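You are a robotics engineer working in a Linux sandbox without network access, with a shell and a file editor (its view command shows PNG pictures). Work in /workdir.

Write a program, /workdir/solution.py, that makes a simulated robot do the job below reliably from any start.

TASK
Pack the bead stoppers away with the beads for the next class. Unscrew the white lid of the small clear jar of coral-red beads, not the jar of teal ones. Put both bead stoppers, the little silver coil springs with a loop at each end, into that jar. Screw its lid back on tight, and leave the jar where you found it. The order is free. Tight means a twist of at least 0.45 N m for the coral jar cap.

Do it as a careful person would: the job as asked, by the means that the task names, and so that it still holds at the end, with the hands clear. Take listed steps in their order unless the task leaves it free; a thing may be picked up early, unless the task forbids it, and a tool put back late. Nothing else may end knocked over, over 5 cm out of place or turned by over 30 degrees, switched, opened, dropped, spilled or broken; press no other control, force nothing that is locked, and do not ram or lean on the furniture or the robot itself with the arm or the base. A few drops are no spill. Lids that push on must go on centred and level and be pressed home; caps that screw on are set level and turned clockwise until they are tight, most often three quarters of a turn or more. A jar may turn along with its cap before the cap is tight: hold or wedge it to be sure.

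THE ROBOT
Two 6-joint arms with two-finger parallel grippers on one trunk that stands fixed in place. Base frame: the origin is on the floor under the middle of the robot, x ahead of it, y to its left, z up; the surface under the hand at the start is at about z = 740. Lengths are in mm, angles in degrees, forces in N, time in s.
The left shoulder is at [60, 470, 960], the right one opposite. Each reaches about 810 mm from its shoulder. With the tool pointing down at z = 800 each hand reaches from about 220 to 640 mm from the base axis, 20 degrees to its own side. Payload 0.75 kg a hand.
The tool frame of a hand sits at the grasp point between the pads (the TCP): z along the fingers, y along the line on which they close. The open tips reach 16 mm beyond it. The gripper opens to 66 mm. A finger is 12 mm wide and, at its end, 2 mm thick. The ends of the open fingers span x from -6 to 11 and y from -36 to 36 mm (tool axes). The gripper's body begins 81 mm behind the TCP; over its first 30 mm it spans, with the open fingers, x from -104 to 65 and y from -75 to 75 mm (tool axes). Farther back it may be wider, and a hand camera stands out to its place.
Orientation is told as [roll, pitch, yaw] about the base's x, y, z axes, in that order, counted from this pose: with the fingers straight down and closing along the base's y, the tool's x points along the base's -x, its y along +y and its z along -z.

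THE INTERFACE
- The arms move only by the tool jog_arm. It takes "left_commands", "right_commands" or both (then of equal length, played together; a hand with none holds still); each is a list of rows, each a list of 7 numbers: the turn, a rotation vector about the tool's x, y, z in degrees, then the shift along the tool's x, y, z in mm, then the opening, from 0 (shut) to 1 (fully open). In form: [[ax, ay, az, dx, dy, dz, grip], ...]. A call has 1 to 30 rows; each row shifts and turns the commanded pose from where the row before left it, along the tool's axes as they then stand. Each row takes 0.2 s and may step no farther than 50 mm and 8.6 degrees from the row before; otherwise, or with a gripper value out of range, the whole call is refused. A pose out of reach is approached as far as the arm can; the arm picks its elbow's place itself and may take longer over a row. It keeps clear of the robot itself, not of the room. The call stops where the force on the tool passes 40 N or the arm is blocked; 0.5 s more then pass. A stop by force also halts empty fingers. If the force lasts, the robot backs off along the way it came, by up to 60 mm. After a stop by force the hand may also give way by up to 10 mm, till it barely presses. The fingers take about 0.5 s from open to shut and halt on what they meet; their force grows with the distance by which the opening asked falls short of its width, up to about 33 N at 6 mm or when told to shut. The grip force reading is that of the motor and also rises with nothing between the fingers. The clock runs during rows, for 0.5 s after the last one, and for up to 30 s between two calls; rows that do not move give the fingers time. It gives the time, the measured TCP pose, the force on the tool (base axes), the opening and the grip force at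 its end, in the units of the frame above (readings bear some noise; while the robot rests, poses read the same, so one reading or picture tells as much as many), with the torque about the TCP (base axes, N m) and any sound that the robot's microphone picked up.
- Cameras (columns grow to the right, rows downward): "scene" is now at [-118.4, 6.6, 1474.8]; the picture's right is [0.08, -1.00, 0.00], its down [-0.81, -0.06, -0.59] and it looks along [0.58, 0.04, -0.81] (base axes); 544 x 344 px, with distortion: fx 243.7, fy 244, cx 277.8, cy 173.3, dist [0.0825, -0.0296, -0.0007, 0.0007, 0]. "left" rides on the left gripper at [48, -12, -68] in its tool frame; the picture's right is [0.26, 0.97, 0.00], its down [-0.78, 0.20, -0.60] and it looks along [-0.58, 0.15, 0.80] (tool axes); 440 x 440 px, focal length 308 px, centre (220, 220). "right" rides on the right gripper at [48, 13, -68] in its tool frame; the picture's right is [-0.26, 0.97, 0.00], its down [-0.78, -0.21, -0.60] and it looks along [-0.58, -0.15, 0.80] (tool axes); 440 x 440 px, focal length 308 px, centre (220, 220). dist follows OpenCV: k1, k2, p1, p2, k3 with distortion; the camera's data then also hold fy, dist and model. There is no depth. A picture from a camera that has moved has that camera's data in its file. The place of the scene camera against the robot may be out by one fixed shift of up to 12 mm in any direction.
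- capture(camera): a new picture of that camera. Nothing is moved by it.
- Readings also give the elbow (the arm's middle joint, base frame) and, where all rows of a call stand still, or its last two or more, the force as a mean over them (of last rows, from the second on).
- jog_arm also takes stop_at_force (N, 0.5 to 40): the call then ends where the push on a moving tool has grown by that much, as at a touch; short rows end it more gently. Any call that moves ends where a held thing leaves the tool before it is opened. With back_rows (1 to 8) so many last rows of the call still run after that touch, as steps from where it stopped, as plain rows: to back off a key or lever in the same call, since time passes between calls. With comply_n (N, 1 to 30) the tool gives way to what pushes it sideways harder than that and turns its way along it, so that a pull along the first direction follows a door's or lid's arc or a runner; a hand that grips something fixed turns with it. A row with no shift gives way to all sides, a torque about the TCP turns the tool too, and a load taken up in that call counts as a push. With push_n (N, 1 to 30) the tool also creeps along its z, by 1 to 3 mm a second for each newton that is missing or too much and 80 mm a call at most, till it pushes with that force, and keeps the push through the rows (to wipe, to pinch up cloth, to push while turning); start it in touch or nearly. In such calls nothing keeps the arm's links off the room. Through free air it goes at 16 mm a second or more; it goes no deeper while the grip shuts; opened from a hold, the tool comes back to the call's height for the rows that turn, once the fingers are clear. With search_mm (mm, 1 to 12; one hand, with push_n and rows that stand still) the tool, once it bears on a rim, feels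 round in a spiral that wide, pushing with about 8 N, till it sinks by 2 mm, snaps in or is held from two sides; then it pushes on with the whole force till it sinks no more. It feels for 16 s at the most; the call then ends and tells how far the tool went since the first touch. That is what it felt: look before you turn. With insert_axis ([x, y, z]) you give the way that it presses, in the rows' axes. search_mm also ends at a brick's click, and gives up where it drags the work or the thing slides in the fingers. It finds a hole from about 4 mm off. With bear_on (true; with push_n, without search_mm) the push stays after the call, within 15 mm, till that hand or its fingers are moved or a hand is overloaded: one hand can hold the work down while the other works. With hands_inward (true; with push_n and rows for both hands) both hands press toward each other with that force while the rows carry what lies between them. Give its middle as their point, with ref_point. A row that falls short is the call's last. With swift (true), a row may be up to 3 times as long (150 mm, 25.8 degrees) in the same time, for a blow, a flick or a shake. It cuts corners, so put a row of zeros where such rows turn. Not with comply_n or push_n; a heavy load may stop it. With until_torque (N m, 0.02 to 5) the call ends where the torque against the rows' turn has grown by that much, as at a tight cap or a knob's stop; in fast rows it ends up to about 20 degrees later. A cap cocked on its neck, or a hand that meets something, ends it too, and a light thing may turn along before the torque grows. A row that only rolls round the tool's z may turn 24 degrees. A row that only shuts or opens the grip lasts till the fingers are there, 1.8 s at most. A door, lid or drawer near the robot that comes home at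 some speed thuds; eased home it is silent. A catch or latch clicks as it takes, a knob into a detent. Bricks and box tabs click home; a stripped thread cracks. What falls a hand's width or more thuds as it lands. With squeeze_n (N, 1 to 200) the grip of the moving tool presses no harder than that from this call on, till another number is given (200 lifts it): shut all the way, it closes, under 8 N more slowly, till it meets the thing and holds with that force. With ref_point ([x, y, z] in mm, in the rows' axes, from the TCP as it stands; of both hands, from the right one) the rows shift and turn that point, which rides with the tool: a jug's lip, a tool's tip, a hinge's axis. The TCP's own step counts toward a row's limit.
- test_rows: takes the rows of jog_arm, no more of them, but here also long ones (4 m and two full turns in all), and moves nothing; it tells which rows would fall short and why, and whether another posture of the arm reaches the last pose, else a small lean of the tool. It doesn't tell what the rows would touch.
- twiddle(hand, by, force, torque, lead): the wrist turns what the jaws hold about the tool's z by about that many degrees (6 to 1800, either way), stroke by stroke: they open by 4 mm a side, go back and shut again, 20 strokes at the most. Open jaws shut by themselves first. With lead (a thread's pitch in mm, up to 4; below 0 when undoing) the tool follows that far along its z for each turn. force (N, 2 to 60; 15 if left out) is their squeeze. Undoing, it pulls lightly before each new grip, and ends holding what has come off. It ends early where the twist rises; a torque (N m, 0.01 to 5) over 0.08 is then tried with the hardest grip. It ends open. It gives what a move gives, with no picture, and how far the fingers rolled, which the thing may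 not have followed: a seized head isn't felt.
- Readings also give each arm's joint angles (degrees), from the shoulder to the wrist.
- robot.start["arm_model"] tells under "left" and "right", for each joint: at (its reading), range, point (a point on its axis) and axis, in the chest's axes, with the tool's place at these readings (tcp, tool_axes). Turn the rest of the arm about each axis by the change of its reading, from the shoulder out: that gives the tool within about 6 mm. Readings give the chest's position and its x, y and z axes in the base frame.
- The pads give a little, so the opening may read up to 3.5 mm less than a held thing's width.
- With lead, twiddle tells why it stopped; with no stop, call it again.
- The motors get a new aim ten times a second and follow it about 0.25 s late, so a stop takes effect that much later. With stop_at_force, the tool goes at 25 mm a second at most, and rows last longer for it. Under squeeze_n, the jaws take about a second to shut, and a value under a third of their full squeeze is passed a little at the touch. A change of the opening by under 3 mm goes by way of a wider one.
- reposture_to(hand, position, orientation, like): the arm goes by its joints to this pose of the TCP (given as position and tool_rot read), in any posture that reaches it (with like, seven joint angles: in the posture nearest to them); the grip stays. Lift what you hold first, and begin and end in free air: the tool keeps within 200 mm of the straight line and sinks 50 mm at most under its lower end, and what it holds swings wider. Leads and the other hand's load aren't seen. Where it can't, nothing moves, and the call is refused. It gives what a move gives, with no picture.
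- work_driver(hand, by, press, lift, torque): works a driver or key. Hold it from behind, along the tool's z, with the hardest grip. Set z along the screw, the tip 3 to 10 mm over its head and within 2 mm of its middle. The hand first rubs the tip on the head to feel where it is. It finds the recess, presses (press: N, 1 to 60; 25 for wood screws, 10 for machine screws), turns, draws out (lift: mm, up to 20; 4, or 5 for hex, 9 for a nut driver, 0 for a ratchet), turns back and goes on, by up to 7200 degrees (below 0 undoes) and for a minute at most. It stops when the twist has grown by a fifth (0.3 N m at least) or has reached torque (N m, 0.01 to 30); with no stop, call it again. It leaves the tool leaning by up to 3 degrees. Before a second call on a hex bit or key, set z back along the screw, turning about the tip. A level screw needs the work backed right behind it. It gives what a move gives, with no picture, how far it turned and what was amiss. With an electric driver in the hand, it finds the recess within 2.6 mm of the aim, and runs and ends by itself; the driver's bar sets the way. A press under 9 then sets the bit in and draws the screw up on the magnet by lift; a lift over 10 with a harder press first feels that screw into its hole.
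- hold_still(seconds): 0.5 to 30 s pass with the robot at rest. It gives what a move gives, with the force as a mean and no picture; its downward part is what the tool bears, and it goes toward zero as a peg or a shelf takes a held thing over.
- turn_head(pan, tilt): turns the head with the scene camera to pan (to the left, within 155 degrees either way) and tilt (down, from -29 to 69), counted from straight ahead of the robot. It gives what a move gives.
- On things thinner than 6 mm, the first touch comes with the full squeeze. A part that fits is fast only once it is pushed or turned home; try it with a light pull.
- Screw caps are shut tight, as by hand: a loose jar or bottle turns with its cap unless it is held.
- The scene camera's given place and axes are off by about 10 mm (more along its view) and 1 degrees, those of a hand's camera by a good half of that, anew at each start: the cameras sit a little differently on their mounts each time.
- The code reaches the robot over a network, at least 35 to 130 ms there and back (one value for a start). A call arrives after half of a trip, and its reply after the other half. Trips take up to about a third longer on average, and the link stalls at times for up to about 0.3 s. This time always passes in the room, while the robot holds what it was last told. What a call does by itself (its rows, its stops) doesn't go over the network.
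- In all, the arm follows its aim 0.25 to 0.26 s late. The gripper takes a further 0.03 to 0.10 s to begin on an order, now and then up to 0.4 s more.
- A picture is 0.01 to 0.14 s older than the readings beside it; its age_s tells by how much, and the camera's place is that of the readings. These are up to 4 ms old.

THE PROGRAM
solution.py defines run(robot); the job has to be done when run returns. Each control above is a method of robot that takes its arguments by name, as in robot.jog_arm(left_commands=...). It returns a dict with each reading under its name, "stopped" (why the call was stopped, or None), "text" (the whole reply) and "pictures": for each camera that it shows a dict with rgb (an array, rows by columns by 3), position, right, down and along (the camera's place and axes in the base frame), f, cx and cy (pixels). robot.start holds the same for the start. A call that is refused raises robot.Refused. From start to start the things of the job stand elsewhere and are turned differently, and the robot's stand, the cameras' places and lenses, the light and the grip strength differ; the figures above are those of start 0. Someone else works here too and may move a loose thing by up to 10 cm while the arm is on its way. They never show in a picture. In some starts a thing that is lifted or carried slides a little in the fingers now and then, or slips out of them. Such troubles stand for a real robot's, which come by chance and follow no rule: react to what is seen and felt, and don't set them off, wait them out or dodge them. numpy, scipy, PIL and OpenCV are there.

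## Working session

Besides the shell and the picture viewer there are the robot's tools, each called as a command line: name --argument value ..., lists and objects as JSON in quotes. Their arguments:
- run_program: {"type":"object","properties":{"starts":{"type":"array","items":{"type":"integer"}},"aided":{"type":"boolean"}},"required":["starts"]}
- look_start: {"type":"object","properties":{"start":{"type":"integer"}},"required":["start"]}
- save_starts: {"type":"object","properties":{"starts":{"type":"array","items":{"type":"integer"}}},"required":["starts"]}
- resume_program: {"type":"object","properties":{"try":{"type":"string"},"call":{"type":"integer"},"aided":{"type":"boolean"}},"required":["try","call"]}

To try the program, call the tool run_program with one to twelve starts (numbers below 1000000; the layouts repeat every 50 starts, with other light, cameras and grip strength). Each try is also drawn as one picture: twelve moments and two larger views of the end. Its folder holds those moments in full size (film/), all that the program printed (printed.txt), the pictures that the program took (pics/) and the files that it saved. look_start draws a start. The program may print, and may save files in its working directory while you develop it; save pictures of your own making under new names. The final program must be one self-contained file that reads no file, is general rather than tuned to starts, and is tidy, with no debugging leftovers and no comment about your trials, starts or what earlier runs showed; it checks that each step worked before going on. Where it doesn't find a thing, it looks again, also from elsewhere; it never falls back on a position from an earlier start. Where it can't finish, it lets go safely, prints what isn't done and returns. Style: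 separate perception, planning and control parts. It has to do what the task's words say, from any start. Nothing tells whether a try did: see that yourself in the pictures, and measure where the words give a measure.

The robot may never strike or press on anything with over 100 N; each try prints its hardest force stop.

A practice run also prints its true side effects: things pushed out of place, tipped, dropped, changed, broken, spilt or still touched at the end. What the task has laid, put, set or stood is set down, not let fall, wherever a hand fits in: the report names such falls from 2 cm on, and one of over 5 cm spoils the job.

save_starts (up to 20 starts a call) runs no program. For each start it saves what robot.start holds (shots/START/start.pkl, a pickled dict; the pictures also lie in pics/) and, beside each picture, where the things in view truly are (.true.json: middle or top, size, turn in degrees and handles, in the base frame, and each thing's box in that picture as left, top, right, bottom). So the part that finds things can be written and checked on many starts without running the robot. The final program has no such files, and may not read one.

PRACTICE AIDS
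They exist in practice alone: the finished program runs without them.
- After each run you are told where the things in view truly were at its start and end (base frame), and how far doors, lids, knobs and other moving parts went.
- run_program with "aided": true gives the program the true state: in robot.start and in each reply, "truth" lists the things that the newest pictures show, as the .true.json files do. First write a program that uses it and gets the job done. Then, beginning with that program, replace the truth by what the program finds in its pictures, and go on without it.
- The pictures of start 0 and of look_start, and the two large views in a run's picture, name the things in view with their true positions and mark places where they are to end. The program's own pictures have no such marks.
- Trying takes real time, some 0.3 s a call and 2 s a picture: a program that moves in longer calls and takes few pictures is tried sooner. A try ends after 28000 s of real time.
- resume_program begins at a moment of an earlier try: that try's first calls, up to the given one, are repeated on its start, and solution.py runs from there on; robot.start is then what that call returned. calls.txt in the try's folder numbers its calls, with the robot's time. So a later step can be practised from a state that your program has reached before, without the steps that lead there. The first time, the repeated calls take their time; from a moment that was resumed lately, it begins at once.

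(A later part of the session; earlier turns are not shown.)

```bash
cd /workdir; cat src/30_planning.py src/40_control.py
```

```text
# ---------------------------------------------------------------------------------------------------------------------
# Planning
# ---------------------------------------------------------------------------------------------------------------------

JAR_IN_HAND = np.array([PAD_X, 0.0, 10.0])      # where the held point of each thing lies in the tool frame
LID_IN_HAND = Lid([0.0, 0.0, 9.3], -UP)
COIL_IN_HAND = np.array([PAD_X, 0.0, TIP_Z - COIL_RADIUS])
FAR_IN_SIGHT, NEAR_IN_SIGHT = (-15.0, 0.0, 95.0), (8.0, 0.0, 60.0)      # ahead of the fingers and within the picture
HOLD_UNDER_LID, HOLD_PITCH = 40.0, 9.0
PICK_OPENING, WIDE_OPENING = 25.0, 48.0         # for a stopper that lies along the fingers, and for one that lies anyhow
HOVER = 14.0
DRAW_LENGTH = 90.0
TRAVEL_Z = LID_Z + 45.0                         # at this height a hand passes over the jar
LONGEST_SHIFT = 26.0                            # the jar stands safely this far toward a corner of its block
ROLL_RANGE = 163.0


def reaches(kinematics, pose, stretch=0.945, least_wrist=-180.0):
    """Whether the arm can move finely there: clear of its stops, within that share of its length and with its wrist
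    bent down by at least that much."""
    if np.linalg.norm(pose.advanced(-kinematics.hand_length).p - kinematics.shoulder) > stretch * kinematics.arm_length:
        return False
    joints = kinematics.posture(pose)
    within = np.all((joints > kinematics.limits[:, 0] + 4) & (joints < kinematics.limits[:, 1] - 4))
    return within and joints[4] > least_wrist and np.linalg.norm(kinematics.forward(joints).p - pose.p) < 1


def hand_points(opening):
    """Points all over the fingers, the gripper's body and its camera, in the tool frame."""
    def box(*spans):
        return list(itertools.product(*(np.linspace(low, high, int((high - low) / 15) + 2) for low, high in spans)))

    fingers = [finger_section(opening, side, back) for side in (-1, 1) for back in range(0, 100, 5)]
    return np.vstack([*fingers, box((-104, 65), (-75, 75), (-180, -81)), box((25, 75), (-40, 40), (-81, -55))])


def clearance(pose, hand, jar):
    """How far those points of the hand stay from the jar and its block on their way straight down to pose, and the
    ones behind the fingers from the table."""
    points = pose.outward(hand) - jar
    distance, height = np.linalg.norm(points[:, :2], axis=1), points[:, 2]
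    from_jar = np.hypot(np.clip(distance - JAR_RADIUS, 0, None), np.clip(height - LID_HEIGHT, 0, None))
    from_block = np.abs(points[:, :2]).max(1) - BLOCK_SIZE / 2
    from_table = height[hand[:, 2] < -50] + jar[2] - TABLE_Z
    return min(np.where(height < 10 - JAR_HEIGHT, from_block, from_jar).min(), from_table.min())


def facing(kinematics, point, pitch):
    """Tool axes with the fingers pointing from the shoulder toward point, that many degrees below level."""
    return attitude(0, pitch - 90, bearing(point - kinematics.shoulder))


def at_travel_height(pose):
    return pose.shifted(UP * max(TRAVEL_Z - pose.p[2], 0.0))


def plan_view(kinematics, mount, point, distance):
    """A pose from which the camera sees point, clear of the fingers and as steeply as it can: from that distance, or
    from farther off if the hand would be too low."""
    sight = mount.R @ SIGHT
    for pitch in range(110, 35, -5):
        pose = Pose.placing(mount.p + distance * sight, point, facing(kinematics, point, pitch))
        ray = pose.R @ sight
        pose = pose.shifted(ray * max(TRAVEL_Z - 10 - pose.p[2], 0.0) / ray[2])
        if reaches(kinematics, pose):
            return pose
    return None


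def plan_survey(xs, ys, z, first):
    """A grid of points to look at, each the nearest to the one before."""
    points, route = [np.array([x, y, z]) for x in xs for y in ys], [first]
    while points:
        route.append(points.pop(int(np.argmin(np.linalg.norm(np.array(points) - route[-1], axis=1)))))
    return route[1:]


def plan_jar_grip(kinematics, lid_centre):
    """The hand around the jar's wall, from the side."""
    return Pose.placing(JAR_IN_HAND, lid_centre - UP * HOLD_UNDER_LID, facing(kinematics, lid_centre, HOLD_PITCH))


def plan_jar_shift(kinematics, lid_centre, lean):
    """The least shift of the jar that lets this arm hold it, as a vector."""
    for distance in np.arange(0, LONGEST_SHIFT + 1, 2.0):
        shift = distance * unit(np.sign(kinematics.shoulder - lid_centre) * [1, 1, 0])
        grip = plan_jar_grip(kinematics, lid_centre + shift)
        if reaches(kinematics, Pose(grip.p, lean.T @ grip.R), stretch=0.97):
            break
    return shift


def plan_lid_grip(hand, lid, in_hand=LID_IN_HAND):
    """The pose, rolled as the hand is now, that brings in_hand (in the tool frame) onto lid."""
    return Pose.placing(in_hand.centre, lid.centre, turn_onto(hand.R @ in_hand.axis, lid.axis) @ hand.R)


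def can_take_lid(kinematics, centre, jar):
    """Whether the upright hand gets down to a lid that lies beside the jar."""
    pose = Pose.placing(LID_IN_HAND.centre, centre, facing(kinematics, centre, 90))
    return clearance(pose, hand_points(FULL_OPENING), jar) > 10 and reaches(kinematics, pose, stretch=0.97)


def pick_pose(stopper, axes):
    """The hand with these axes and with its fingers on both sides of the coil."""
    return Pose.placing(COIL_IN_HAND, stopper.centre, axes)


def stand_off(pose, distance):
    """That far short of pose: a little above it and then back along the fingers, so that the camera keeps it in view."""
    return pose.shifted(UP * HOVER).advanced(HOVER - distance)


def plan_pick(kinematics, stopper, jar, opening=PICK_OPENING):
    """Tool axes for the pick that are as upright as the reach and the jar allow; None if there are none. The hand may
    lean far along the coil but little across it, as both fingertips must get down to the table."""
    usual, hand = facing(kinematics, stopper.centre, 90)[:, 0], hand_points(opening)
    choices = []
    for along, across, roll in itertools.product(range(-40, 41, 5), range(-15, 16, 5), (0, 180)):
        axes = attitude(across, 0, stopper.heading) @ turn([0, along, 0]) @ turn(UP * roll)
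        choices.append((abs(along) + 2.5 * abs(across) - 12 * usual @ axes[:, 0], axes))
    choices.sort(key=lambda choice: choice[0])
    for stretch, least_clearance, least_wrist in ((0.945, 20, 22), (0.97, 5, 18)):
        for _, axes in choices:
            pose = pick_pose(stopper, axes)
            if clearance(pose, hand, jar) > least_clearance and reaches(kinematics, pose, stretch, least_wrist):
                return axes
    return None


def plan_draw(kinematics, centre, jar):
    """Tool axes with which to take hold of a stopper whichever way it lies, and a shift along the table that brings it
    nearer to the shoulder or clear of the jar; None if there are none."""
    hand, outward = hand_points(WIDE_OPENING), bearing(centre - kinematics.shoulder)
    for aside in (0, 30, -30, 60, -60, 90):
        axes = plan_pick(kinematics, Stopper(centre, outward + aside, 1.0), jar, WIDE_OPENING)
        for veer in (0, 30, -30, 60, -60) if axes is not None else ():
            shift = turn(UP * (outward + veer)) @ [-DRAW_LENGTH, 0.0, 0.0]
            way = [Pose.placing(COIL_IN_HAND, centre + share * shift, axes) for share in (0.25, 0.5, 0.75, 1.0)]
            if centre[0] + shift[0] > min(centre[0], jar[0] - 90) and all(clearance(pose, hand, jar) > 8 for pose in way):
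                return axes, shift
    return None


def stopper_points(stopper):
    """Points on the outside of the stopper's coil (the first 24) and loops."""
    c, s, zero = ring(1.0, 12).T
    parts = [np.c_[zero + end * COIL_LENGTH / 2, COIL_RADIUS * c, COIL_RADIUS * s] for end in (-1, 1)]
    parts += [np.c_[end * LOOP_ALONG + LOOP_RADII[0] * c, LOOP_ACROSS + LOOP_RADII[1] * s, zero] for end in (-1, 1)]
    return Pose(stopper.centre, turn(UP * stopper.heading)).outward(np.vstack(parts))


def plan_release_pitch(kinematics, mouth):
    """A slant at which the arm reaches over the jar's mouth and a stopper goes in end first."""
    for pitch in range(46, 19, -3):
        if reaches(kinematics, Pose.placing(COIL_IN_HAND, mouth, facing(kinematics, mouth, pitch))):
            break
    return pitch


def plan_release(mouth, axes, load, opening):
    """The pose with the load (points in the tool frame) centred in the jar, as deep as the opened fingers can go."""
    spread = load @ axes.T
    over_rim = Pose(mouth - (spread.min(0) + spread.max(0)) / 2, axes)
    fingers = np.vstack([finger_section(opening, side, back) for side in (-1, 1) for back in range(62)])
    fingers = over_rim.outward(fingers) - mouth
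    over_wall = np.linalg.norm(fingers[:, :2], axis=1) > MOUTH_RADIUS - 2.0
    return over_rim.shifted(UP * (3.0 - fingers[over_wall, 2].min()))


# ---------------------------------------------------------------------------------------------------------------------
# Control
# ---------------------------------------------------------------------------------------------------------------------

class Rig:
    """The robot with its latest readings."""

    def __init__(self, robot):
        self.robot, self.reading = robot, dict(robot.start)

    def call(self, control, **arguments):
        reply = getattr(self.robot, control)(**arguments)
        self.reading.update({key: value for key, value in reply.items() if key != "pictures"})
        return reply

    def picture(self, camera):
        return self.call("capture", camera=camera)["pictures"][camera]

    def scene_view(self):
        picture = self.picture("scene")
        return View(picture, stated_camera(picture))


class Arm:
    """One arm with its gripper and camera.

    Friction holds each joint still until its aim is far enough ahead of it. The arm adds that lead to every move and
    takes it back afterwards, so that the joints don't creep; it learns their sag as it goes. The hand's true attitude
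    differs from the one that is read; lean is the turn between the two, as last measured by the camera.
    """

    ROW_SHIFT, ROW_TURN, ROWS = 45.0, 8.0, 30
    END_MARGINS = np.outer([1.0, 0.4, 1.0, 1.0, 1.0, 6.0], [1, -1])
    GREATEST_SAG = np.array([1.5, 5.0, 4.0, 2.0, 3.0, 2.0])

    def __init__(self, rig, side):
        self.rig, self.side = rig, side
        self.kinematics = Kinematics(rig.robot.start, side)
        self.lean, self.grip = np.eye(3), 1.0
        self.aim, self.sag = self.read_pose, np.zeros(6)
        self.sag_when_sure = self.sag           # kept while the commanded pose is only a guess; else None
        self.stated_mount = self.read_pose.inverse() @ stated_camera(rig.robot.start["pictures"][side])
        self.mount, self.rest_joints = None, self.joints

    def read(self, name):
        return self.rig.reading[f"{self.side}_{name}"]

    @property
    def read_pose(self):
        return Pose(self.read("position"), attitude(*self.read("tool_rot")))

    @property
    def pose(self):
        pose = self.read_pose
        return Pose(pose.p, self.lean @ pose.R)

    @property
    def joints(self):
        return self.kinematics.inverse(self.read_pose, np.array(self.read("joint angles"))[self.kinematics.moving])

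    @property
    def opening(self):
        return self.read("opening")

    @property
    def holding(self):
        return self.grip == 0 and self.opening > 4.5

    @property
    def twist(self):
        """The torque against a clockwise turn, as seen from above."""
        return self.read("ft_torque")[2]

    def as_read(self, pose):
        return Pose(pose.p, self.lean.T @ pose.R)

    def look(self):
        return View(self.rig.picture(self.side), self.pose @ self.mount, self.pose, self.opening)

    def look_at(self, point, distance):
        """A view of point from about that distance; None if the arm can't get there."""
        pose = plan_view(self.kinematics, self.mount, point, distance)
        if pose is None:
            return None
        self.swing(pose)
        return self.look()

    def level_by(self, lid):
        """Correct the hand's attitude by a lid that is known to be level; gives the lid in the corrected frame."""
        in_hand = lid.seen_from(self.pose)
        self.lean = turn_onto(lid.axis, UP) @ self.lean
        return in_hand.carried_by(self.pose)

    def _dead_band(self):
        reach = np.linalg.norm((self.pose.p - self.kinematics.shoulder)[:2])
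        return np.array([0.12, 0.5 + 0.001 * reach, 0.38, 0.12, 0.18, 0.08])

    def _rows(self, aims):
        """Rows through these aims, none of them longer than a row may be."""
        rows = []
        for aim in aims:
            start, spin = self.aim, turn_vector(aim.R @ self.aim.R.T)
            count = int(max(np.linalg.norm(aim.p - start.p) / self.ROW_SHIFT, np.linalg.norm(spin) / self.ROW_TURN)) + 1
            for share in np.arange(1, count + 1) / count:
                following = Pose(start.p + share * (aim.p - start.p), turn(share * spin) @ start.R)
                step = self.aim.inverse() @ following
                rows.append([*turn_vector(step.R), *step.p, self.grip])
                self.aim = following
        return rows

    def play(self, rows, **options):
        """Run rows; gives the reason if they ended early."""
        for first in range(0, len(rows), self.ROWS):
            batch = np.array(rows[first:first + self.ROWS], float).tolist()
            reply = self.rig.call("jog_arm", **{f"{self.side}_commands": batch}, **options)
            stopped = reply["stopped"] or next((key for key in reply if "out of reach" in key), None)
            if stopped:
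                self._guess_aim(self.read_pose)
                return stopped
        return None

    def _guess_aim(self, pose):
        self.aim = pose
        if self.sag_when_sure is None:
            self.sag_when_sure = self.sag

    def renew_aim(self):
        """After a touch or a stop the commanded pose is only roughly known. In free air, set it anew."""
        if self.sag_when_sure is not None:
            with contextlib.suppress(self.rig.robot.Refused):
                self.reposture(self.joints)

    def _aim_at(self, joints):
        return self.kinematics.forward(np.clip(joints, *(self.kinematics.limits + self.END_MARGINS).T))

    def _follow(self, path, pressing=False, **options):
        """Go through a list of joint angles, allowing for friction. Unless the move is to end pressing on something,
        relax afterwards and learn from where the joints come to rest."""
        band, aims, previous, way = self._dead_band(), [], self.joints, np.zeros(6)
        for joints in path:
            way = np.clip(way + (joints - previous) / 0.08, -1, 1)
            aims.append(self._aim_at(joints + self.sag + band * way))
            previous = joints
        aims += [aims[-1]] * 2
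        if pressing:
            return self.play(self._rows(aims), **options)
        stopped = self.play(self._rows(aims + [self._aim_at(previous + self.sag)]), **options)
        if not stopped:
            short = np.where(np.abs(way) > 0.99, previous - self.joints, 0.0)
            self.sag = np.clip(self.sag + 0.8 * short, -self.GREATEST_SAG, self.GREATEST_SAG)
        return stopped

    def move(self, target, step=25.0, **options):
        """Move along a straight line, by step mm a row."""
        start, target = self.read_pose, self.as_read(target)
        spin = turn_vector(target.R @ start.R.T)
        count = int(max(np.linalg.norm(target.p - start.p) / step, np.linalg.norm(spin) / 6.5)) + 1
        path = [self.joints]
        for share in np.arange(1, count + 1) / count:
            waypoint = Pose(start.p + share * (target.p - start.p), turn(share * spin) @ start.R)
            path.append(self.kinematics.inverse(waypoint, path[-1]))
        return self._follow(path[1:], **options)

    def reposture(self, joints):
        """Have the robot go to these joint angles by itself. Unlike rows, this always gets past a straight wrist, and
        it leaves the commanded pose exactly known."""
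        sag = self.sag if self.sag_when_sure is None else self.sag_when_sure
        pose, like = self._aim_at(joints + sag), np.array(self.read("joint angles"))
        like[self.kinematics.moving] = joints
        reply = self.rig.call("reposture_to", hand=self.side, position=pose.p.tolist(),
                              orientation=attitude_angles(pose.R).tolist(), like=like.tolist())
        self.aim, self.sag, self.sag_when_sure = pose, sag, None
        if reply["stopped"]:
            self._guess_aim(self.read_pose)

    def swing_joints(self, goal):
        """Move all joints together to goal; a stop on the way is tried once more."""
        for _ in range(2):
            self.renew_aim()
            stopped = self._follow(self.kinematics.sweep(self.joints, goal))
            if not stopped:
                return
            if "out of reach" in stopped and abs(self.joints[4]) < 8:
                self.reposture(goal)
                return
        raise Failure(f"the {self.side} arm is blocked")

    def swing(self, target):
        """Move by the joints into the arm's plain posture for target."""
        self.swing_joints(self.kinematics.posture(self.as_read(target)))

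    def stand_aside(self, place):
        """Swing about the shoulder to this arm's own side of that place, out of the other hand's way."""
        shoulder, waist_axis = self.kinematics.shoulder, self.kinematics.axes[0]
        outward, offset = np.sign(shoulder[1]), (place - shoulder)[:2]
        swing = bearing(offset) + outward * np.degrees(250 / np.linalg.norm(offset)) - bearing(self.pose.p - shoulder)
        if outward * swing > 1:
            self.swing_joints(self.joints + [swing * waist_axis[2], 0, 0, 0, 0, 0])

    def rise(self):
        """Go straight up to travel height, slowly at first."""
        if self.pose.p[2] < TABLE_Z + 50:
            self.move(self.pose.shifted(UP * 25), step=8)
        if self.pose.p[2] < TRAVEL_Z - 15:
            self.move(at_travel_height(self.pose))

    def settle(self, target, within=1.2, step=25.0, tries=6):
        """Move straight to target and correct what is left; tells whether it came near."""
        stops = 0
        for _ in range(tries):
            miss = self.pose.inverse() @ target
            if stops > 1 or np.linalg.norm(miss.p) < within and np.linalg.norm(turn_vector(miss.R)) < 0.7 * within:
                break
            stops += bool(self.move(target, step))
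        return np.linalg.norm(self.pose.p - target.p) < 2.5 * within

    def roll(self, angle, lead=0.0, pace=7.5, **options):
        """Turn the wrist about the tool's z, going along it by lead mm for each whole turn."""
        count = int(abs(angle) / pace) + 1
        step = Pose(UP * lead * angle / 360 / count, turn(UP * angle / count))
        for _ in range(count):
            self.aim = self.aim @ step
        return self.play([[0, 0, angle / count, *step.p, self.grip]] * count, **options)

    def touch_down(self, rows=5):
        """Creep straight down until the hand bears lightly on something."""
        start = self.pose
        if not self.play([[0, 0, 0, 0, 0, 0, self.grip]] * rows, push_n=2.0, insert_axis=(-UP @ start.R).tolist()):
            self._guess_aim(self.aim.shifted(UP * (self.pose.p[2] - start.p[2] - 1.5)))

    def feel_round(self, width, push):
        """Press along the tool's z and feel round in a spiral until what is held sinks in."""
        self.play([[0, 0, 0, 0, 0, 0, self.grip]] * 3, push_n=push, search_mm=width)
        self._guess_aim(self.read_pose)

    def set_grip(self, opening):
        self.grip = float(np.clip(opening / FULL_OPENING, 0, 1))
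        rows = [[0, 0, 0, 0, 0, 0, self.grip]] * 2
        if self.play(rows):
            self.play(rows)

    def calibrate_camera(self):
        """Find where the camera truly sits on the hand, trying other backgrounds if need be."""
        picture = self.rig.robot.start["pictures"][self.side]
        for roll in (25, -50, 75, -100, None):
            self.mount = calibrate_mount(picture, self.stated_mount, FULL_OPENING)
            if self.mount is not None:
                return
            if roll is not None:
                self.set_grip(FULL_OPENING)
                self.roll(roll)
                picture = self.rig.picture(self.side)
        raise Failure(f"the {self.side} camera doesn't show its fingers")
```

```bash
cd /workdir; cat src/20_perception.py src/25_stoppers.py
```

```text
# ---------------------------------------------------------------------------------------------------------------------
# Perception
# ---------------------------------------------------------------------------------------------------------------------

UNSEEN = 0.25                           # what a hidden piece of an outline counts, against one that is confirmed
SIGHT = unit(np.array([0.0, -0.25, 1.0]))       # a hand camera's line of sight that passes well clear of the fingers


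def stated_camera(picture):
    return Pose(picture["position"], turn(turn_vector(np.array([picture[k] for k in ("right", "down", "along")]).T)))


class View:
    """A picture with its camera's pose and, for a hand camera, the tool's pose and opening."""

    def __init__(self, picture, camera, tool=None, opening=None):
        self.rgb = np.asarray(picture["rgb"], np.float32)
        self.camera, self.tool, self.opening = camera, tool, opening
        self.focal = np.array([picture["f"], picture.get("fy", picture["f"])])
        self.centre = np.array([picture["cx"], picture["cy"]]) - 0.5
        self.distortion = picture.get("dist")
        self.size = np.array(self.rgb.shape[1::-1])

    def project(self, points):
        local = self.camera.inward(points)
        return self.centre + self.focal * local[..., :2] / np.maximum(local[..., 2:], 1.0)

    def ray(self, pixel):
        plane = (np.asarray(pixel, float) - self.centre) / self.focal
        if self.distortion is not None:
            plane = cv2.undistortPoints(plane.reshape(1, 1, 2), np.eye(3), np.asarray(self.distortion)).ravel()
        return self.camera.R @ np.r_[plane, 1.0]

    def at_height(self, pixel, z):
        ray = self.ray(pixel)
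        return self.camera.p + ray * (z - self.camera.p[2]) / min(ray[2], -1e-6)

    def sighted(self, z):
        """The point at height z that the camera is aimed at."""
        return self.at_height(self.project(self.camera.outward(100 * SIGHT)), z)

    def depth(self, point):
        return self.camera.inward(point)[2]

    def covered_by(self, points):
        """True at the pixels that the convex body of these points covers."""
        hull = cv2.convexHull(np.clip(self.project(points), -9000, 9000).round().astype(np.int32))
        return cv2.fillConvexPoly(np.zeros(self.rgb.shape[:2], np.uint8), hull, 1) > 0

    def clear_mask(self, margin=4):
        """True at the pixels that are off the picture's border and not covered by the own fingers."""
        hidden = np.ones(self.rgb.shape[:2], np.uint8)
        hidden[1:-1, 1:-1] = 0
        if self.tool is not None:
            for side in (-1, 1):
                hidden |= self.covered_by(self.tool.outward(finger_corners(self.opening, side)))
        return cv2.dilate(hidden, np.ones((2 * margin + 1,) * 2, np.uint8)) == 0

    def vivid(self):
        """The picture with its colours stressed, for outlines that show in hue alone."""
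        return self.rgb + 2 * blurred(self.rgb - self.rgb.mean(2, keepdims=True), 0.8)


def sample(image, pixels):
    """The image's values at (column, row) places, interpolated."""
    if image.ndim == 3:
        return np.stack([sample(image[..., c], pixels) for c in range(image.shape[2])], -1)
    return map_coordinates(image, [pixels[..., 1], pixels[..., 0]], order=1, mode="constant")


def blurred(image, sigma):
    return cv2.GaussianBlur(image.astype(np.float32), (0, 0), sigma)


def locate_edges(image, pixels, normals, reach):
    """The strongest edge within reach along each normal, and its step across two pixels."""
    offsets = np.arange(-reach - 1, reach + 1.01, 0.25)
    profile = sample(image, pixels[:, None] + offsets[None, :, None] * normals[:, None])
    step = profile[:, 8:] - profile[:, :-8]
    step = np.linalg.norm(step, axis=2) if image.ndim == 3 else step
    offsets = offsets[4:-4]
    peak = (step * (1 - 0.3 * (offsets / reach) ** 2)).argmax(1)
    strength = step[np.arange(len(peak)), peak]
    weight = np.clip(step - 0.7 * strength[:, None], 0, None) * (np.abs(offsets - offsets[peak, None]) < 2)
    return pixels + normals * ((weight @ offsets) / (weight.sum(1) + 1e-9))[:, None], strength


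# --- The hand cameras' mounts ----------------------------------------------------------------------------------------

def finger_section(opening, side, back):
    """Corners of a finger's cross-section, that far back from its tip: near outer, near inner, far inner, far outer."""
    near, far = TIP_NEAR_X + NEAR_SLOPE * back, TIP_FAR_X - FAR_SLOPE * back
    inner, outer = opening / 2 + INNER_SLOPE * back, opening / 2 + TIP_THICKNESS + OUTER_SLOPE * back
    z = TIP_Z - back
    return np.array([[near, side * outer, z], [near, side * inner, z], [far, side * inner, z], [far, side * outer, z]])


def finger_corners(opening, side):
    return np.vstack([finger_section(opening, side, back) for back in (0, 62)])


def finger_outline(opening, count):
    """Points along the three outline edges of each fingertip, and the side of the finger of each edge."""
    along = np.linspace(0.12, 0.88, count)[:, None]
    edges, sides = [], []
    for side in (-1, 1):
        tip, middle, base = (finger_section(opening, side, back) for back in (0, 22, 35))
        for a, b in ((middle[0], tip[0]), (tip[1], tip[2]), (tip[2], base[2])):
            edges.append(a + along * (b - a))
            sides.append(side)
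    return np.array(edges), np.array(sides)


def calibrate_mount(picture, stated_mount, opening):
    """The camera's pose in the tool frame, fitted to the outline of the open fingers; None if they don't show."""
    view = View(picture, stated_mount)
    grey = view.rgb.mean(2)
    edges, sides = finger_outline(opening, 10)

    def mount(x):
        return Pose(stated_mount.p + x[:3], turn(x[3:]) @ stated_mount.R)

    def outline(x):
        view.camera = mount(x)
        pixels = view.project(edges)
        normals = unit(pixels[:, -1] - pixels[:, 0])[:, ::-1] * [-1, 1] * sides[:, None]
        return pixels.reshape(-1, 2), np.repeat(normals, edges.shape[1], 0)

    normals = outline(np.zeros(6))[1][::3]
    darkness = blurred(grey < 0.5 * np.percentile(grey, 75), 2.5)
    shifts = np.array(list(itertools.product(np.arange(-21, 22, 1.5), repeat=3)))
    pixels = view.project(edges.reshape(-1, 3)[::3] - shifts[:, None])
    contrast = sample(darkness, pixels - 4 * normals) - sample(darkness, pixels + 4 * normals)
    x = np.r_[shifts[contrast.mean(1).argmax()], 0, 0, 0]
    for reach in (9, 5, 3, 3):
        pixels, normals = outline(x)
        found, strength = locate_edges(grey, pixels, normals, reach)
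        seen = (strength > 20) & np.all((pixels > 4) & (pixels < view.size - 5), 1)

        def misses(x):
            pixels, normals = outline(x)
            return ((pixels - found) * normals).sum(1)

        x = least_squares(lambda x: np.r_[misses(x)[seen] / 0.3, x[:3] / 6, x[3:] / 0.4], x, loss="soft_l1").x
    return mount(x) if np.mean(seen & (np.abs(misses(x)) < 0.8)) > 0.75 else None


# --- The jar and its lid ---------------------------------------------------------------------------------------------

def coral_mask(view):
    rgb = blurred(view.rgb, 0.8)
    red, green, blue = np.log(rgb + 8).transpose(2, 0, 1)
    return (red - green - 0.9 * np.abs(green - blue) > 0.13) & (rgb[..., 0] > 40) & view.clear_mask(1)


def coral_patches(view, z):
    """The coral patches that have about the size of a jar's beads, as place at height z and pixels; likeliest first."""
    mask = cv2.morphologyEx(coral_mask(view).astype(np.uint8), cv2.MORPH_CLOSE, np.ones((5, 5), np.uint8))
    count, labels, stats, centres = cv2.connectedComponentsWithStats(mask)
    patches = []
    for label in range(1, count):
        area, point = stats[label, cv2.CC_STAT_AREA], view.at_height(centres[label], z)
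        share = area * (view.depth(point) / view.focal[0]) ** 2 / (np.pi * JAR_RADIUS ** 2)
        if area >= 8 and 0.08 < share < 2.0 and view.ray(centres[label])[2] < -0.2:
            patches.append((abs(np.log(share / 0.7)), point, np.argwhere(labels == label)[:, ::-1]))
    return [patch[1:] for patch in sorted(patches, key=lambda patch: patch[0])]


def nearest_beads(view, guess):
    """The middle of the largest coral patch, as far from the camera as the guess; the guess if there is none."""
    count, _, stats, centres = cv2.connectedComponentsWithStats((blurred(coral_mask(view), 4) > 0.5).astype(np.uint8))
    if count < 2:
        return guess
    return view.camera.p + view.ray(centres[1 + stats[1:, cv2.CC_STAT_AREA].argmax()]) * view.depth(guess)


def ring(radius, count=48):
    angles = np.linspace(0, 2 * np.pi, count, endpoint=False)
    return radius * np.c_[np.cos(angles), np.sin(angles), np.zeros(count)]


def cylinder(centre, radius, heights):
    return np.vstack([centre + ring(radius) + UP * height for height in heights])


def fit_beads(view, guess, pixels, free_axes, most_scatter):
    """The middle of the beads, from the sides and the foot of their pixels; None if these don't fit a jar of them."""
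    down = bearing(view.project(guess - UP * 10) - view.project(guess))
    angles = np.radians(down + np.arange(-100, 101, 10))
    directions = np.array([np.cos(angles), np.sin(angles)])
    extents, scale = (pixels @ directions).max(0), view.depth(guess) / view.focal[0]

    def misses(shift):
        outline = view.project(cylinder(guess + shift @ free_axes, BEADS_RADIUS, (-9, 7)))
        return ((outline @ directions).max(0) - extents) * scale

    fit = least_squares(misses, np.zeros(len(free_axes)), loss="soft_l1", f_scale=0.8)
    return guess + fit.x @ free_axes if np.median(np.abs(fit.fun)) < most_scatter else None


def locate_beads(view, guess, spread):
    """The middle of the beads as seen from above, at the guess's height; None if they don't show."""
    near = [patch for patch in coral_patches(view, guess[2]) if np.linalg.norm(patch[0] - guess) < spread]
    if not near:
        return None
    return fit_beads(view, *max(near, key=lambda patch: len(patch[1])), np.eye(3)[:2], 3.0)


def locate_beads_beside(view, guess):
    """The middle of the beads as seen from close beside the jar, within 10 mm of the guess; else None."""
    mask = coral_mask(view) & view.covered_by(cylinder(guess, BEADS_RADIUS + 4, (-17, 12)))
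    pixels = np.argwhere(cv2.morphologyEx(mask.astype(np.uint8), cv2.MORPH_OPEN, np.ones((9, 9), np.uint8)))[:, ::-1]
    beads = fit_beads(view, guess, pixels, np.eye(3), 0.8) if len(pixels) else None
    return beads if beads is not None and np.linalg.norm(beads - guess) < 10 else None


def metal_area(view, beads):
    """How many square mm within the open jar are grey, unlike the beads and the wood behind them."""
    def covered(radius):
        return view.covered_by(cylinder(beads, radius, (8, 40)))

    greyness = (view.rgb[..., 2] + 8) / (view.rgb[..., 0] + 8)
    clear = view.clear_mask()
    wood = np.median(greyness[covered(JAR_RADIUS + 30) & ~covered(JAR_RADIUS + 8) & clear])
    grey = covered(BEADS_RADIUS - 1) & clear & (greyness > wood + 0.5 * (1 - wood))
    return grey.sum() * (view.depth(beads + UP * 20) / view.focal[0]) ** 2


class Lid:
    """The lid's middle and its axis (out of its top), with the share of its outline that the picture confirmed."""

    def __init__(self, centre, axis=UP, support=0.0):
        self.centre, self.axis, self.support = np.array(centre, float), unit(np.array(axis, float)), support

    def rims(self):
        circle = ring(1.0, 120) @ turn_onto(UP, self.axis).T
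        top = LID_HEIGHT / 2
        profile = ((LID_RADIUS, -top), (LID_RADIUS, top - LID_BEVEL), (LID_RADIUS - LID_BEVEL, top))
        return np.vstack([self.centre + radius * circle + height * self.axis for radius, height in profile])

    def outline(self, view, count=90):
        """Evenly spread pixels along the lid's silhouette, and their outward normals."""
        hull = cv2.convexHull(view.project(self.rims()).astype(np.float32))[:, 0].astype(float)
        hull = np.vstack([hull, hull[:1]])
        length = np.r_[0, np.cumsum(np.linalg.norm(np.diff(hull, axis=0), axis=1))]
        spots = (np.arange(count) + 0.5) * length[-1] / count
        pixels = np.c_[np.interp(spots, length, hull[:, 0]), np.interp(spots, length, hull[:, 1])]
        normals = unit(np.diff(hull, axis=0)[np.searchsorted(length, spots) - 1])[:, ::-1] * [1, -1]
        return pixels, normals * np.sign(((pixels - pixels.mean(0)) * normals).sum(1, keepdims=True))

    def seen_from(self, pose):
        return Lid(pose.inward(self.centre), pose.R.T @ self.axis, self.support)

    def carried_by(self, pose):
        return Lid(pose.outward(self.centre), pose.R @ self.axis, self.support)


def edge_maps(view, count):
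    """For each of count directions, how clearly an edge crosses it at each pixel; a low mark where that can't be seen."""
    smooth = blurred(view.rgb, 1.5)
    across, down = (cv2.Sobel(smooth, cv2.CV_32F, dx, 1 - dx) / 8 for dx in (1, 0))
    clear = view.clear_mask() & (smooth.min(2) > 40)
    slopes = [np.linalg.norm(c * across + s * down, axis=2) for c, s, _ in ring(1.0, 2 * count)[:count].astype(np.float32)]
    return [np.where(clear, np.clip((slopes[k] - slopes[k - count // 2]) / 7, -0.2, 1), UNSEEN) for k in range(count)]


def search_lid(view, guess, spread, tilt_spread):
    """Poses near the guess at which the lid's silhouette meets many edges: the best first, and no two alike."""
    depth, middle = view.depth(guess.centre), view.project(guess.centre)
    radius = int(min(spread * view.focal[0] / depth, 150)) + 2
    pad, width = 2 * radius + 2, 2 * radius + 1
    maps = [np.pad(edges, pad, constant_values=UNSEEN) for edges in edge_maps(view, 12)]
    tilts = [np.zeros(3), *ring(0.7 * tilt_spread, 4) @ turn_onto(UP, guess.axis).T]
    step = max(0.01, 1.5 * depth / (LID_RADIUS * view.focal[0]))
    scales = np.exp(np.arange(-spread / depth, spread / depth + step / 2, step))
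    found = []
    for tilt, scale in itertools.product(tilts, scales):
        lid = Lid(view.camera.p + (guess.centre - view.camera.p) * scale, turn(tilt) @ guess.axis)
        pixels, normals = lid.outline(view, 60)
        bins = np.round(np.arctan2(normals[:, 1], normals[:, 0]) / np.pi * 12).astype(int) % 12
        corners = np.clip(pixels.round(), -radius - 1, view.size + radius).astype(int) + pad - radius
        votes = sum(maps[k][row:row + width, column:column + width] for (column, row), k in zip(corners, bins))
        shift = np.array(np.unravel_index(votes.argmax(), votes.shape)[::-1]) - radius
        found.append(Lid(view.camera.p + view.ray(middle + shift) * depth * scale, lid.axis, votes.max() / len(pixels)))
    distinct = []
    for lid in sorted(found, key=lambda lid: -lid.support):
        if all(np.linalg.norm(view.camera.R.T @ (lid.centre - other.centre) / [3, 3, 0.05 * depth]) > 1 for other in distinct):
            distinct.append(lid)
    return distinct


def refine_lid(view, guess, tilt_spread):
    """The lid's pose fitted to the edges near the guess's silhouette."""
    clear = view.clear_mask().astype(np.float32)
    sideways = turn_onto(UP, guess.axis)[:, :2]

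    def lid(x):
        return Lid(guess.centre + x[:3], turn(sideways @ x[3:]) @ guess.axis)

    x = np.zeros(5)
    for reach in (6, 4, 3, 2):
        pixels, normals = lid(x).outline(view)
        found, strength = locate_edges(view.vivid, pixels, normals, reach)
        visible = sample(clear, pixels) > 0.9
        seen = visible & (strength > 10)
        if seen.sum() < 20:
            return Lid(guess.centre, guess.axis)

        def misses(x):
            return (view.project(lid(x).rims()) @ normals.T).max(0) - (found * normals).sum(1)

        x = least_squares(lambda x: np.r_[misses(x)[seen] / (0.12 * reach), x[:3] / 30, x[3:] / tilt_spread], x,
                          loss="cauchy").x
    fitted = lid(x)
    fitted.support = np.sum(seen & (np.abs(misses(x)) < 0.9)) / max(visible.sum(), 45)
    return fitted


def is_white(view, lid):
    """Whether what lies within the lid's silhouette is pale and nearly colourless."""
    pixels, _ = lid.outline(view, 30)
    inner = np.vstack([pixels.mean(0) + share * (pixels - pixels.mean(0)) for share in (0.5, 0.85)])
    colours = sample(view.rgb, inner[sample(view.clear_mask().astype(np.float32), inner) > 0.9])
    return len(colours) > 10 and np.percentile(colours.min(1) / (colours.max(1) + 1), 80) > 0.68


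def find_lid(view, guess, spread, tilt_spread=5.0, least_support=0.78):
    """The white lid within spread of the guess, or None."""
    if view.depth(guess.centre) < 40:
        return None
    best = Lid(guess.centre, guess.axis)
    for start in search_lid(view, guess, spread, tilt_spread)[:8]:
        if spread > 15:
            start = search_lid(view, start, 7, tilt_spread / 2)[0]
        lid = refine_lid(view, refine_lid(view, start, tilt_spread), tilt_spread)
        from_below = (view.camera.p - lid.centre) @ lid.axis < 0
        if lid.support > best.support and (from_below or is_white(view, lid)):
            best = lid
        if best.support > 0.88:
            break
    return best if best.support > least_support else None


# --- The stoppers ----------------------------------------------------------------------------------------------------

class Stopper:
    """The middle of a stopper's coil, the bearing of its axis and how well the picture fits a stopper."""

    def __init__(self, centre, heading, score):
        self.centre, self.heading, self.score = np.array(centre, float), heading, score


def stopper_filters(heading, pitch, size, upward=None):
    """Filters at pitch mm a pixel: for each half of the coil, for each loop and for the bare table around them.

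    For a stopper that stands on edge, upward is the shift in the picture that one mm of height makes.
    """
    half = int(25 * size / pitch)
    axes = turn(UP * heading)[:2, :2]
    spots = np.stack(np.mgrid[-half:half + 1, -half:half + 1][::-1], -1) * pitch / size @ axes
    along, across = spots[..., 0], spots[..., 1]
    loop_way = np.array([0.0, 1.0]) if upward is None else upward @ axes

    def mean_over(weight):
        return (weight / weight.sum()).astype(np.float32)

    def soft(distance):
        return np.clip(0.5 - distance / pitch, 0, 1)

    off_coil = np.maximum(np.abs(along) - COIL_LENGTH / 2, np.abs(across) - COIL_RADIUS)
    beside_coil = mean_over(soft(np.abs(off_coil - 2.6) - 1.6))
    around = (off_coil > 4) & (np.hypot(along / 25, (across - 2) / 18) < 1)
    coils, loops = [], []
    for end in (-1, 1):
        c, s, _ = ring(1.0, 72).T
        wire = np.outer(end * LOOP_ALONG + LOOP_RADII[0] * c, [1, 0]) + np.outer(LOOP_ACROSS + LOOP_RADII[1] * s, loop_way)
        off_wire = np.minimum(cKDTree(wire).query(spots, distance_upper_bound=5)[0], 5)
        beyond = (off_coil > 1.5) & (end * along > 0)
        coils.append(mean_over(soft(off_coil + 0.4) * soft(-end * along)) - beside_coil)
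        loops.append(mean_over(np.exp(-(off_wire / 0.9) ** 2) * beyond) -
                     mean_over(soft(np.abs(off_wire - 2.8) - 0.9) * beyond))
        around &= off_wire > 3
    return coils, loops, mean_over(around)


class TopView:
    """A square of a level plane as seen from above: how dark and how metallic each spot is against the wood."""

    def __init__(self, view, centre, half_width, pitch):
        steps = np.arange(-half_width, half_width + pitch / 2, pitch)
        self.points = centre + np.stack([*np.meshgrid(steps, steps), np.zeros((len(steps),) * 2)], -1)
        self.pitch, self.upward = pitch, (centre - view.camera.p)[:2] / (view.camera.p[2] - centre[2])
        pixels = view.project(self.points).astype(np.float32)
        clear = cv2.remap(view.clear_mask(2).astype(np.uint8), pixels, None, cv2.INTER_NEAREST) > 0
        clear &= view.camera.inward(self.points)[..., 2] > 30
        rgb = cv2.remap(view.rgb, pixels, None, cv2.INTER_LINEAR, borderMode=cv2.BORDER_REPLICATE)
        rgb[~clear] = np.median(rgb[clear], 0) if clear.any() else 0
        wood = cv2.medianBlur(rgb.astype(np.uint8), 2 * int(14 / pitch) + 1).astype(np.float32) + 5
        ratio = (rgb + 5) / wood
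        self.dark = np.clip(1 - ratio[..., 0], -0.1, 0.7) * clear
        self.metal = np.clip(ratio[..., 2] - ratio[..., 0], -0.05, 0.4) * clear
        self.clutter = np.where(clear, np.clip(np.abs(self.dark) + np.abs(self.metal) - 0.08, 0, 0.4), 0.2)
        self.on_wood = clear & (wood[..., 0] > 1.08 * wood[..., 2])

    def score(self, heading, size=1.0, on_edge=False, alone=False):
        """How well each spot fits a stopper at that heading; with alone, one that has bare table all around it."""
        coils, loops, around = stopper_filters(heading, self.pitch, size, self.upward if on_edge else None)
        coil = np.minimum(*[cv2.filter2D(self.dark + 0.7 * self.metal, -1, half) for half in coils])
        loop = np.minimum(*[cv2.filter2D(self.metal, -1, wire) for wire in loops])
        score = np.sqrt(np.clip(coil, 0, None) * np.clip(loop + 0.01, 0, None))
        return (score - 1.5 * cv2.filter2D(self.clutter, -1, around) if alone else score) * self.on_wood


def find_stoppers(view, centre, half_width, least_score, alone=True):
    """The stoppers that lie in a square about centre, at its height; the clearest first."""
    top = TopView(view, centre, half_width + 25, 1.0 if half_width > 70 else 0.6)
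    headings = np.arange(0, 360, 15)
    scores = np.array([top.score(heading, alone=alone) for heading in headings])
    best, found = scores.max(0) * (np.abs(top.points - centre).max(2) <= half_width), []
    while best.max() > least_score:
        spot = np.unravel_index(best.argmax(), best.shape)
        found.append(Stopper(top.points[spot], headings[scores[(slice(None), *spot)].argmax()], best[spot]))
        best[np.linalg.norm(top.points - top.points[spot], axis=2) < 11] = 0
    return found


def track_stopper(view, guess, spread):
    """The stopper near the guess in a close picture, with its distance taken from its size; None if it isn't there."""
    found = find_stoppers(view, guess.centre, spread, 0.08, alone=False)
    if not found:
        return None
    rough = max(found, key=lambda stopper: stopper.score * (2 - min(abs(wrapped(stopper.heading - guess.heading, 180)), 30) / 30))
    top = TopView(view, rough.centre, 34, 0.4)
    near = np.linalg.norm(top.points - rough.centre, axis=2) < 5

    def fit(heading, size, on_edge):
        score = top.score(heading, size, on_edge) * near
        return score.max(), heading, size, on_edge, np.unravel_index(score.argmax(), score.shape)

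    best = max(fit(rough.heading, 1.0, False), *(fit(heading, 1.0, True) for heading in range(0, 180, 15)))
    for sizes, turns in ((np.arange(0.88, 1.13, 0.04), (-9, 0, 9)), (np.arange(0.97, 1.035, 0.01), (-3, 0, 3))):
        _, heading, size, on_edge, _ = best
        best = max(fit(heading + a, size * b, on_edge) for a in turns for b in sizes)
    score, heading, size, _, spot = best
    z = np.clip(view.camera.p[2] + (guess.centre[2] - view.camera.p[2]) / size, TABLE_Z, TABLE_Z + 25)
    return Stopper(view.at_height(view.project(top.points[spot]), z), heading, score) if score > 0.11 else None


def find_bare_spot(view, centre, half_width):
    """The point of a square about centre that has the most bare table around it and is near the centre."""
    top = TopView(view, centre, half_width + 40, 2.0)
    clutter = cv2.blur(np.where(top.on_wood, top.clutter, 0.4).astype(np.float32), (41, 41))
    cost = clutter + 1e-4 * np.linalg.norm(top.points - centre, axis=2)
    cost[np.abs(top.points - centre).max(2) > half_width] = np.inf
    return top.points[np.unravel_index(cost.argmin(), cost.shape)]
```

```bash
cd /workdir; cat dev/t_liddrop.py dev/t_relay.py dev/dbg.py dev/trace.py dev/ev.sh
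```

```text
_N = dict(aside=0, line=0, un=0)
def _drop(jar, why):
    jar.right.set_grip(66); jar.right.set_grip(0); note('## dropped', why, jar.right.pose.p, jar.right.opening)
def _aside(self):
    n = _N['aside']; _N['aside'] += 1
    self.right.move(self.right.pose.shifted(UP * 20), step=10)
    if n == 0: _drop(self, 'over jar')
    self.right.stand_aside(self.centre)
    if n == 1: _drop(self, 'aside')
    self.check_lid_held()
Jar.carry_lid_aside = _aside
_line = Jar.line_up_lid
def _line2(self, in_hand):
    _N['line'] += 1
    if _N['line'] == 1: _drop(self, 'at seat')
    return _line(self, in_hand)
Jar.line_up_lid = _line2
def _breakaway(self):
    out = []
    for _ in range(16):
        self.right.roll(-0.7); out.append((self.right.twist, round(self.right.joints[5], 1)))
    note('## breakaway', ' '.join(f'{a}@{b}' for a, b in out))
_un = Jar.unscrew
def _un2(self):
    _N['un'] += 1
    if _N['un'] == 1: _breakaway(self)
    _un(self)
Jar.unscrew = _un2
_ph = Jar.put_home
def _ph2(self):
    self.regrip_lid(100); _breakaway(self); _ph(self)
Jar.put_home = _ph2


SPOTS = [(-82, -65), (10, -120), (85, -45), (-40, -170), (5, 96), (165, 219), (-90, 10), (75, 40)]
def _setup(job):
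    left, right, jar = job.left, job.right, job.jar; rig = jar.rig
    for arm in (left, right):
        arm.renew_aim(); arm.calibrate_camera()
    job.packer.note(left.look(), np.array([400.0, 100.0]), 220)
    lid = jar.find(); jar.top = Mark(left, lid.centre)
    rng = np.random.default_rng(int(lid.centre[0] * 1000))
    off = np.array(CHOSEN[rng.integers(len(CHOSEN))])
    spot = Stopper(lid.centre * [1, 1, 0] + [*off, 744.7], rng.uniform(0, 180), 1)
    use = job.packer if off[1] > 30 else job.helper
    if use is job.helper:
        job.helper.hints = sorted(job.packer.hints, key=lambda p: p[1]); left.swing_joints(left.rest_joints)
    arm = use.arm
    if use.fetch() is None: note('## set-up failed'); return
    for _ in range(30):
        axes = plan_pick(arm.kinematics, spot, lid.centre)
        if axes is not None: break
        spot.heading = rng.uniform(0, 180); spot.centre += 4 * unit((arm.kinematics.shoulder - spot.centre) * [1, 1, 0]) * (_ > 10)
    pose = pick_pose(spot, axes)
    arm.swing(at_travel_height(pose)); arm.settle(pose.shifted(UP * 28), 4)
    arm.move(pose.shifted(UP * 16), step=4, pressing=True); arm.touch_down(rows=9)
    arm.set_grip(arm.opening + 16); arm.rise(); arm.set_grip(FULL_OPENING); arm.look()
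    note('## set up', off, spot.centre, trs(rig))
    for arm in (arm, right if arm is left else left): arm.swing_joints(arm.rest_joints)
    for p in (job.packer, job.helper): p.hints, p.examined, p.given_up = [], [], []
    jar.top = None; left.lean = np.eye(3)
CHOSEN = SPOTS[:4] + SPOTS[6:7]
_do = Job.do
def _do2(self): _setup(self); _do(self)
Job.do = _do2


import pickle as _pk, re as _re
np.set_printoptions(suppress=True, linewidth=220, precision=1)
LOG = []
def say(*a): print(*a)
def tr(rig, name): return [t for t in rig.reading.get('truth', []) if t['name'] == name]
def trs(rig):
    return ' '.join(f"{n[-7:]}{t['centre']}y{t['yaw']:.0f}t{t['tilt']}".replace('.0', '') for n in ('coral bead jar', 'coral jar cap', 'spring bead stopper') for t in tr(rig, n))
_look = Arm.look
def _logged_look(self):
    v = _look(self)
    LOG.append(dict(side=self.side, rgb=v.rgb.astype(np.uint8), cam=(v.camera.p, v.camera.R), tool=(v.tool.p, v.tool.R), opening=v.opening,
                    f=v.focal[0], truth=self.rig.reading.get('truth'), time=self.rig.reading['time'], lean=self.lean))
    return v
Arm.look = _logged_look
def dump(): _pk.dump(LOG, open('views.pkl', 'wb'))
CALLS=[]
_call=Rig.call
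def _logged_call(self,control,**a):
    r=_call(self,control,**a)
    if control!='capture': CALLS.append(dict(control=control,args=a,reply={k:v for k,v in r.items() if k not in('pictures','truth')}))
    return r
Rig.call=_logged_call
def dump(): _pk.dump(LOG, open('views.pkl', 'wb')); _pk.dump(CALLS, open('calls.pkl', 'wb'))


import functools as _ft, traceback as _tb
_RIG = []
_ri = Rig.__init__
def _rinit(self, robot): _ri(self, robot); _RIG.append(self)
Rig.__init__ = _rinit
def _short(r):
    if isinstance(r, Lid): return f"lid{r.centre} ax{r.axis[:2]*57.3} s{r.support:.2f}"
    if isinstance(r, Stopper): return f"st{r.centre} h{r.heading} s{r.score:.2f}"
    if isinstance(r, View): return ''
    if isinstance(r, (tuple, list)): return ' '.join(_short(x) for x in r)
    if isinstance(r, np.ndarray): return str(r) if r.size <= 3 else f"mid{r[:24].mean(0)}"
    return f"{r:.2f}" if isinstance(r, (float, np.floating)) else str(r)
_F = open('trace.txt', 'w')
def note(*a): print(*a, file=_F, flush=True)
def _wrap(name, fn):
    @_ft.wraps(fn)
    def w(*a, **k):
        rig = _RIG[0]
        try: r = fn(*a, **k)
        except Failure as e:
            if not getattr(e, 'told', 0): e.told = 1; note(f"{rig.reading['time']:.0f}", name, 'RAISED', e, f"v{len(LOG)-1}", trs(rig))
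            raise
        note(f"{rig.reading['time']:.0f}", name, '' if r is None else _short(r), f"op {rig.reading['left_opening']}/{rig.reading['right_opening']} v{len(LOG)-1}", f"drift{a[0].drift}" if name == 'inspect' else '',
             trs(rig) if name in ('inspect', 'lid_over_seat', 'hold_closed', 'pick', 'lid_in_hand') else '')
        return r
    return w
for _c in (Jar, Picker, Job):
    for _n, _f in list(vars(_c).items()):
        if callable(_f) and _n not in ('__init__', 'holds_stopper', 'guesses', 'search', 'look_at', 'undone', 'unclasp', 'let_go', 'let_go_of_lid', 'home_in'): setattr(_c, _n, _wrap(_n, _f))
see_lid = _wrap('see_lid', see_lid); metal_area = _wrap('metal', metal_area)
_settle = Arm.settle
def _s(self, target, within=1.2, *a, **k):
    t, n = self.rig.reading['time'], len(CALLS); r = _settle(self, target, within, *a, **k)
    note(f"   {self.side[0]} settle<{within} n{len(CALLS)-n} miss{self.pose.p-target.p} q{self.joints[1:3]}", '' if r else 'FAILED'); return r
Arm.settle = _s
_play = Arm.play
_OP = {}
def _p(self, rows, **o):
    r = _play(self, rows, **o); R = self.rig.reading
    if r: note(f"   !! {self.side} {R['time']} {r[:90]} F{self.read('ft_force')} T{self.read('ft_torque')} q{self.joints}")
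    if len(rows) == 1 and rows[0][2] and abs(rows[0][2]) < 1: note('   twist', self.read('ft_torque')[2], round(self.joints[5], 1))
    for s in ('left', 'right'):
        g = self.grip if s == self.side else _OP.get(s, (1, 0))[0]
        if s in _OP and _OP[s][0] == g == 0 and abs(_OP[s][1] - R[s + '_opening']) > 0.6: note(f"   ## {s} opening {_OP[s][1]} -> {R[s + '_opening']} at {R['time']} pos {R[s + '_position']}")
        _OP[s] = (g, R[s + '_opening'])
    snd = [l for l in R['text'].split('\n') if _re.search('sound|thud|click|crack|heard|microphone', l)]
    if snd: note('   ## sound', R['time'], snd)
    return r
Arm.play = _p
_rp = Arm.reposture
def _r(self, joints):
    t = self.rig.reading['time']; q = self.joints; _rp(self, joints); note(f"   {'!!' if np.abs(self.joints - q).max() > 1.2 else ''} reposture {self.side} {t} -> {self.rig.reading['time']} moved {self.joints - q}")
Arm.reposture = _r
_track = track_stopper
def track_stopper(view, guess, spread):
    r = _track(view, guess, spread); note('   track', _short(r), r and view.tool.inward(r.centre), f"v{len(LOG)-1}"); return r
_run = run
def run(robot):
    try: _run(robot)
    finally: dump()
#!/bin/sh
# events of a run
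for d in /workdir/runs/$1_start*; do echo "== ${d##*/}"; grep -E '!!|##|RAISED|FAILED|track None|lid_lies_at False|regrip| shift|put_in False|tighten|pick  op|metal' $d/trace.txt | grep -v 'torque grew' | sed -E 's/; the commanded.* F/ F/; s/ op .* v/ v/' | awk '/ metal /{m=m" "int($3); next} {print} END{print "metal" m}' | cut -c1-${2:-190}; done
```

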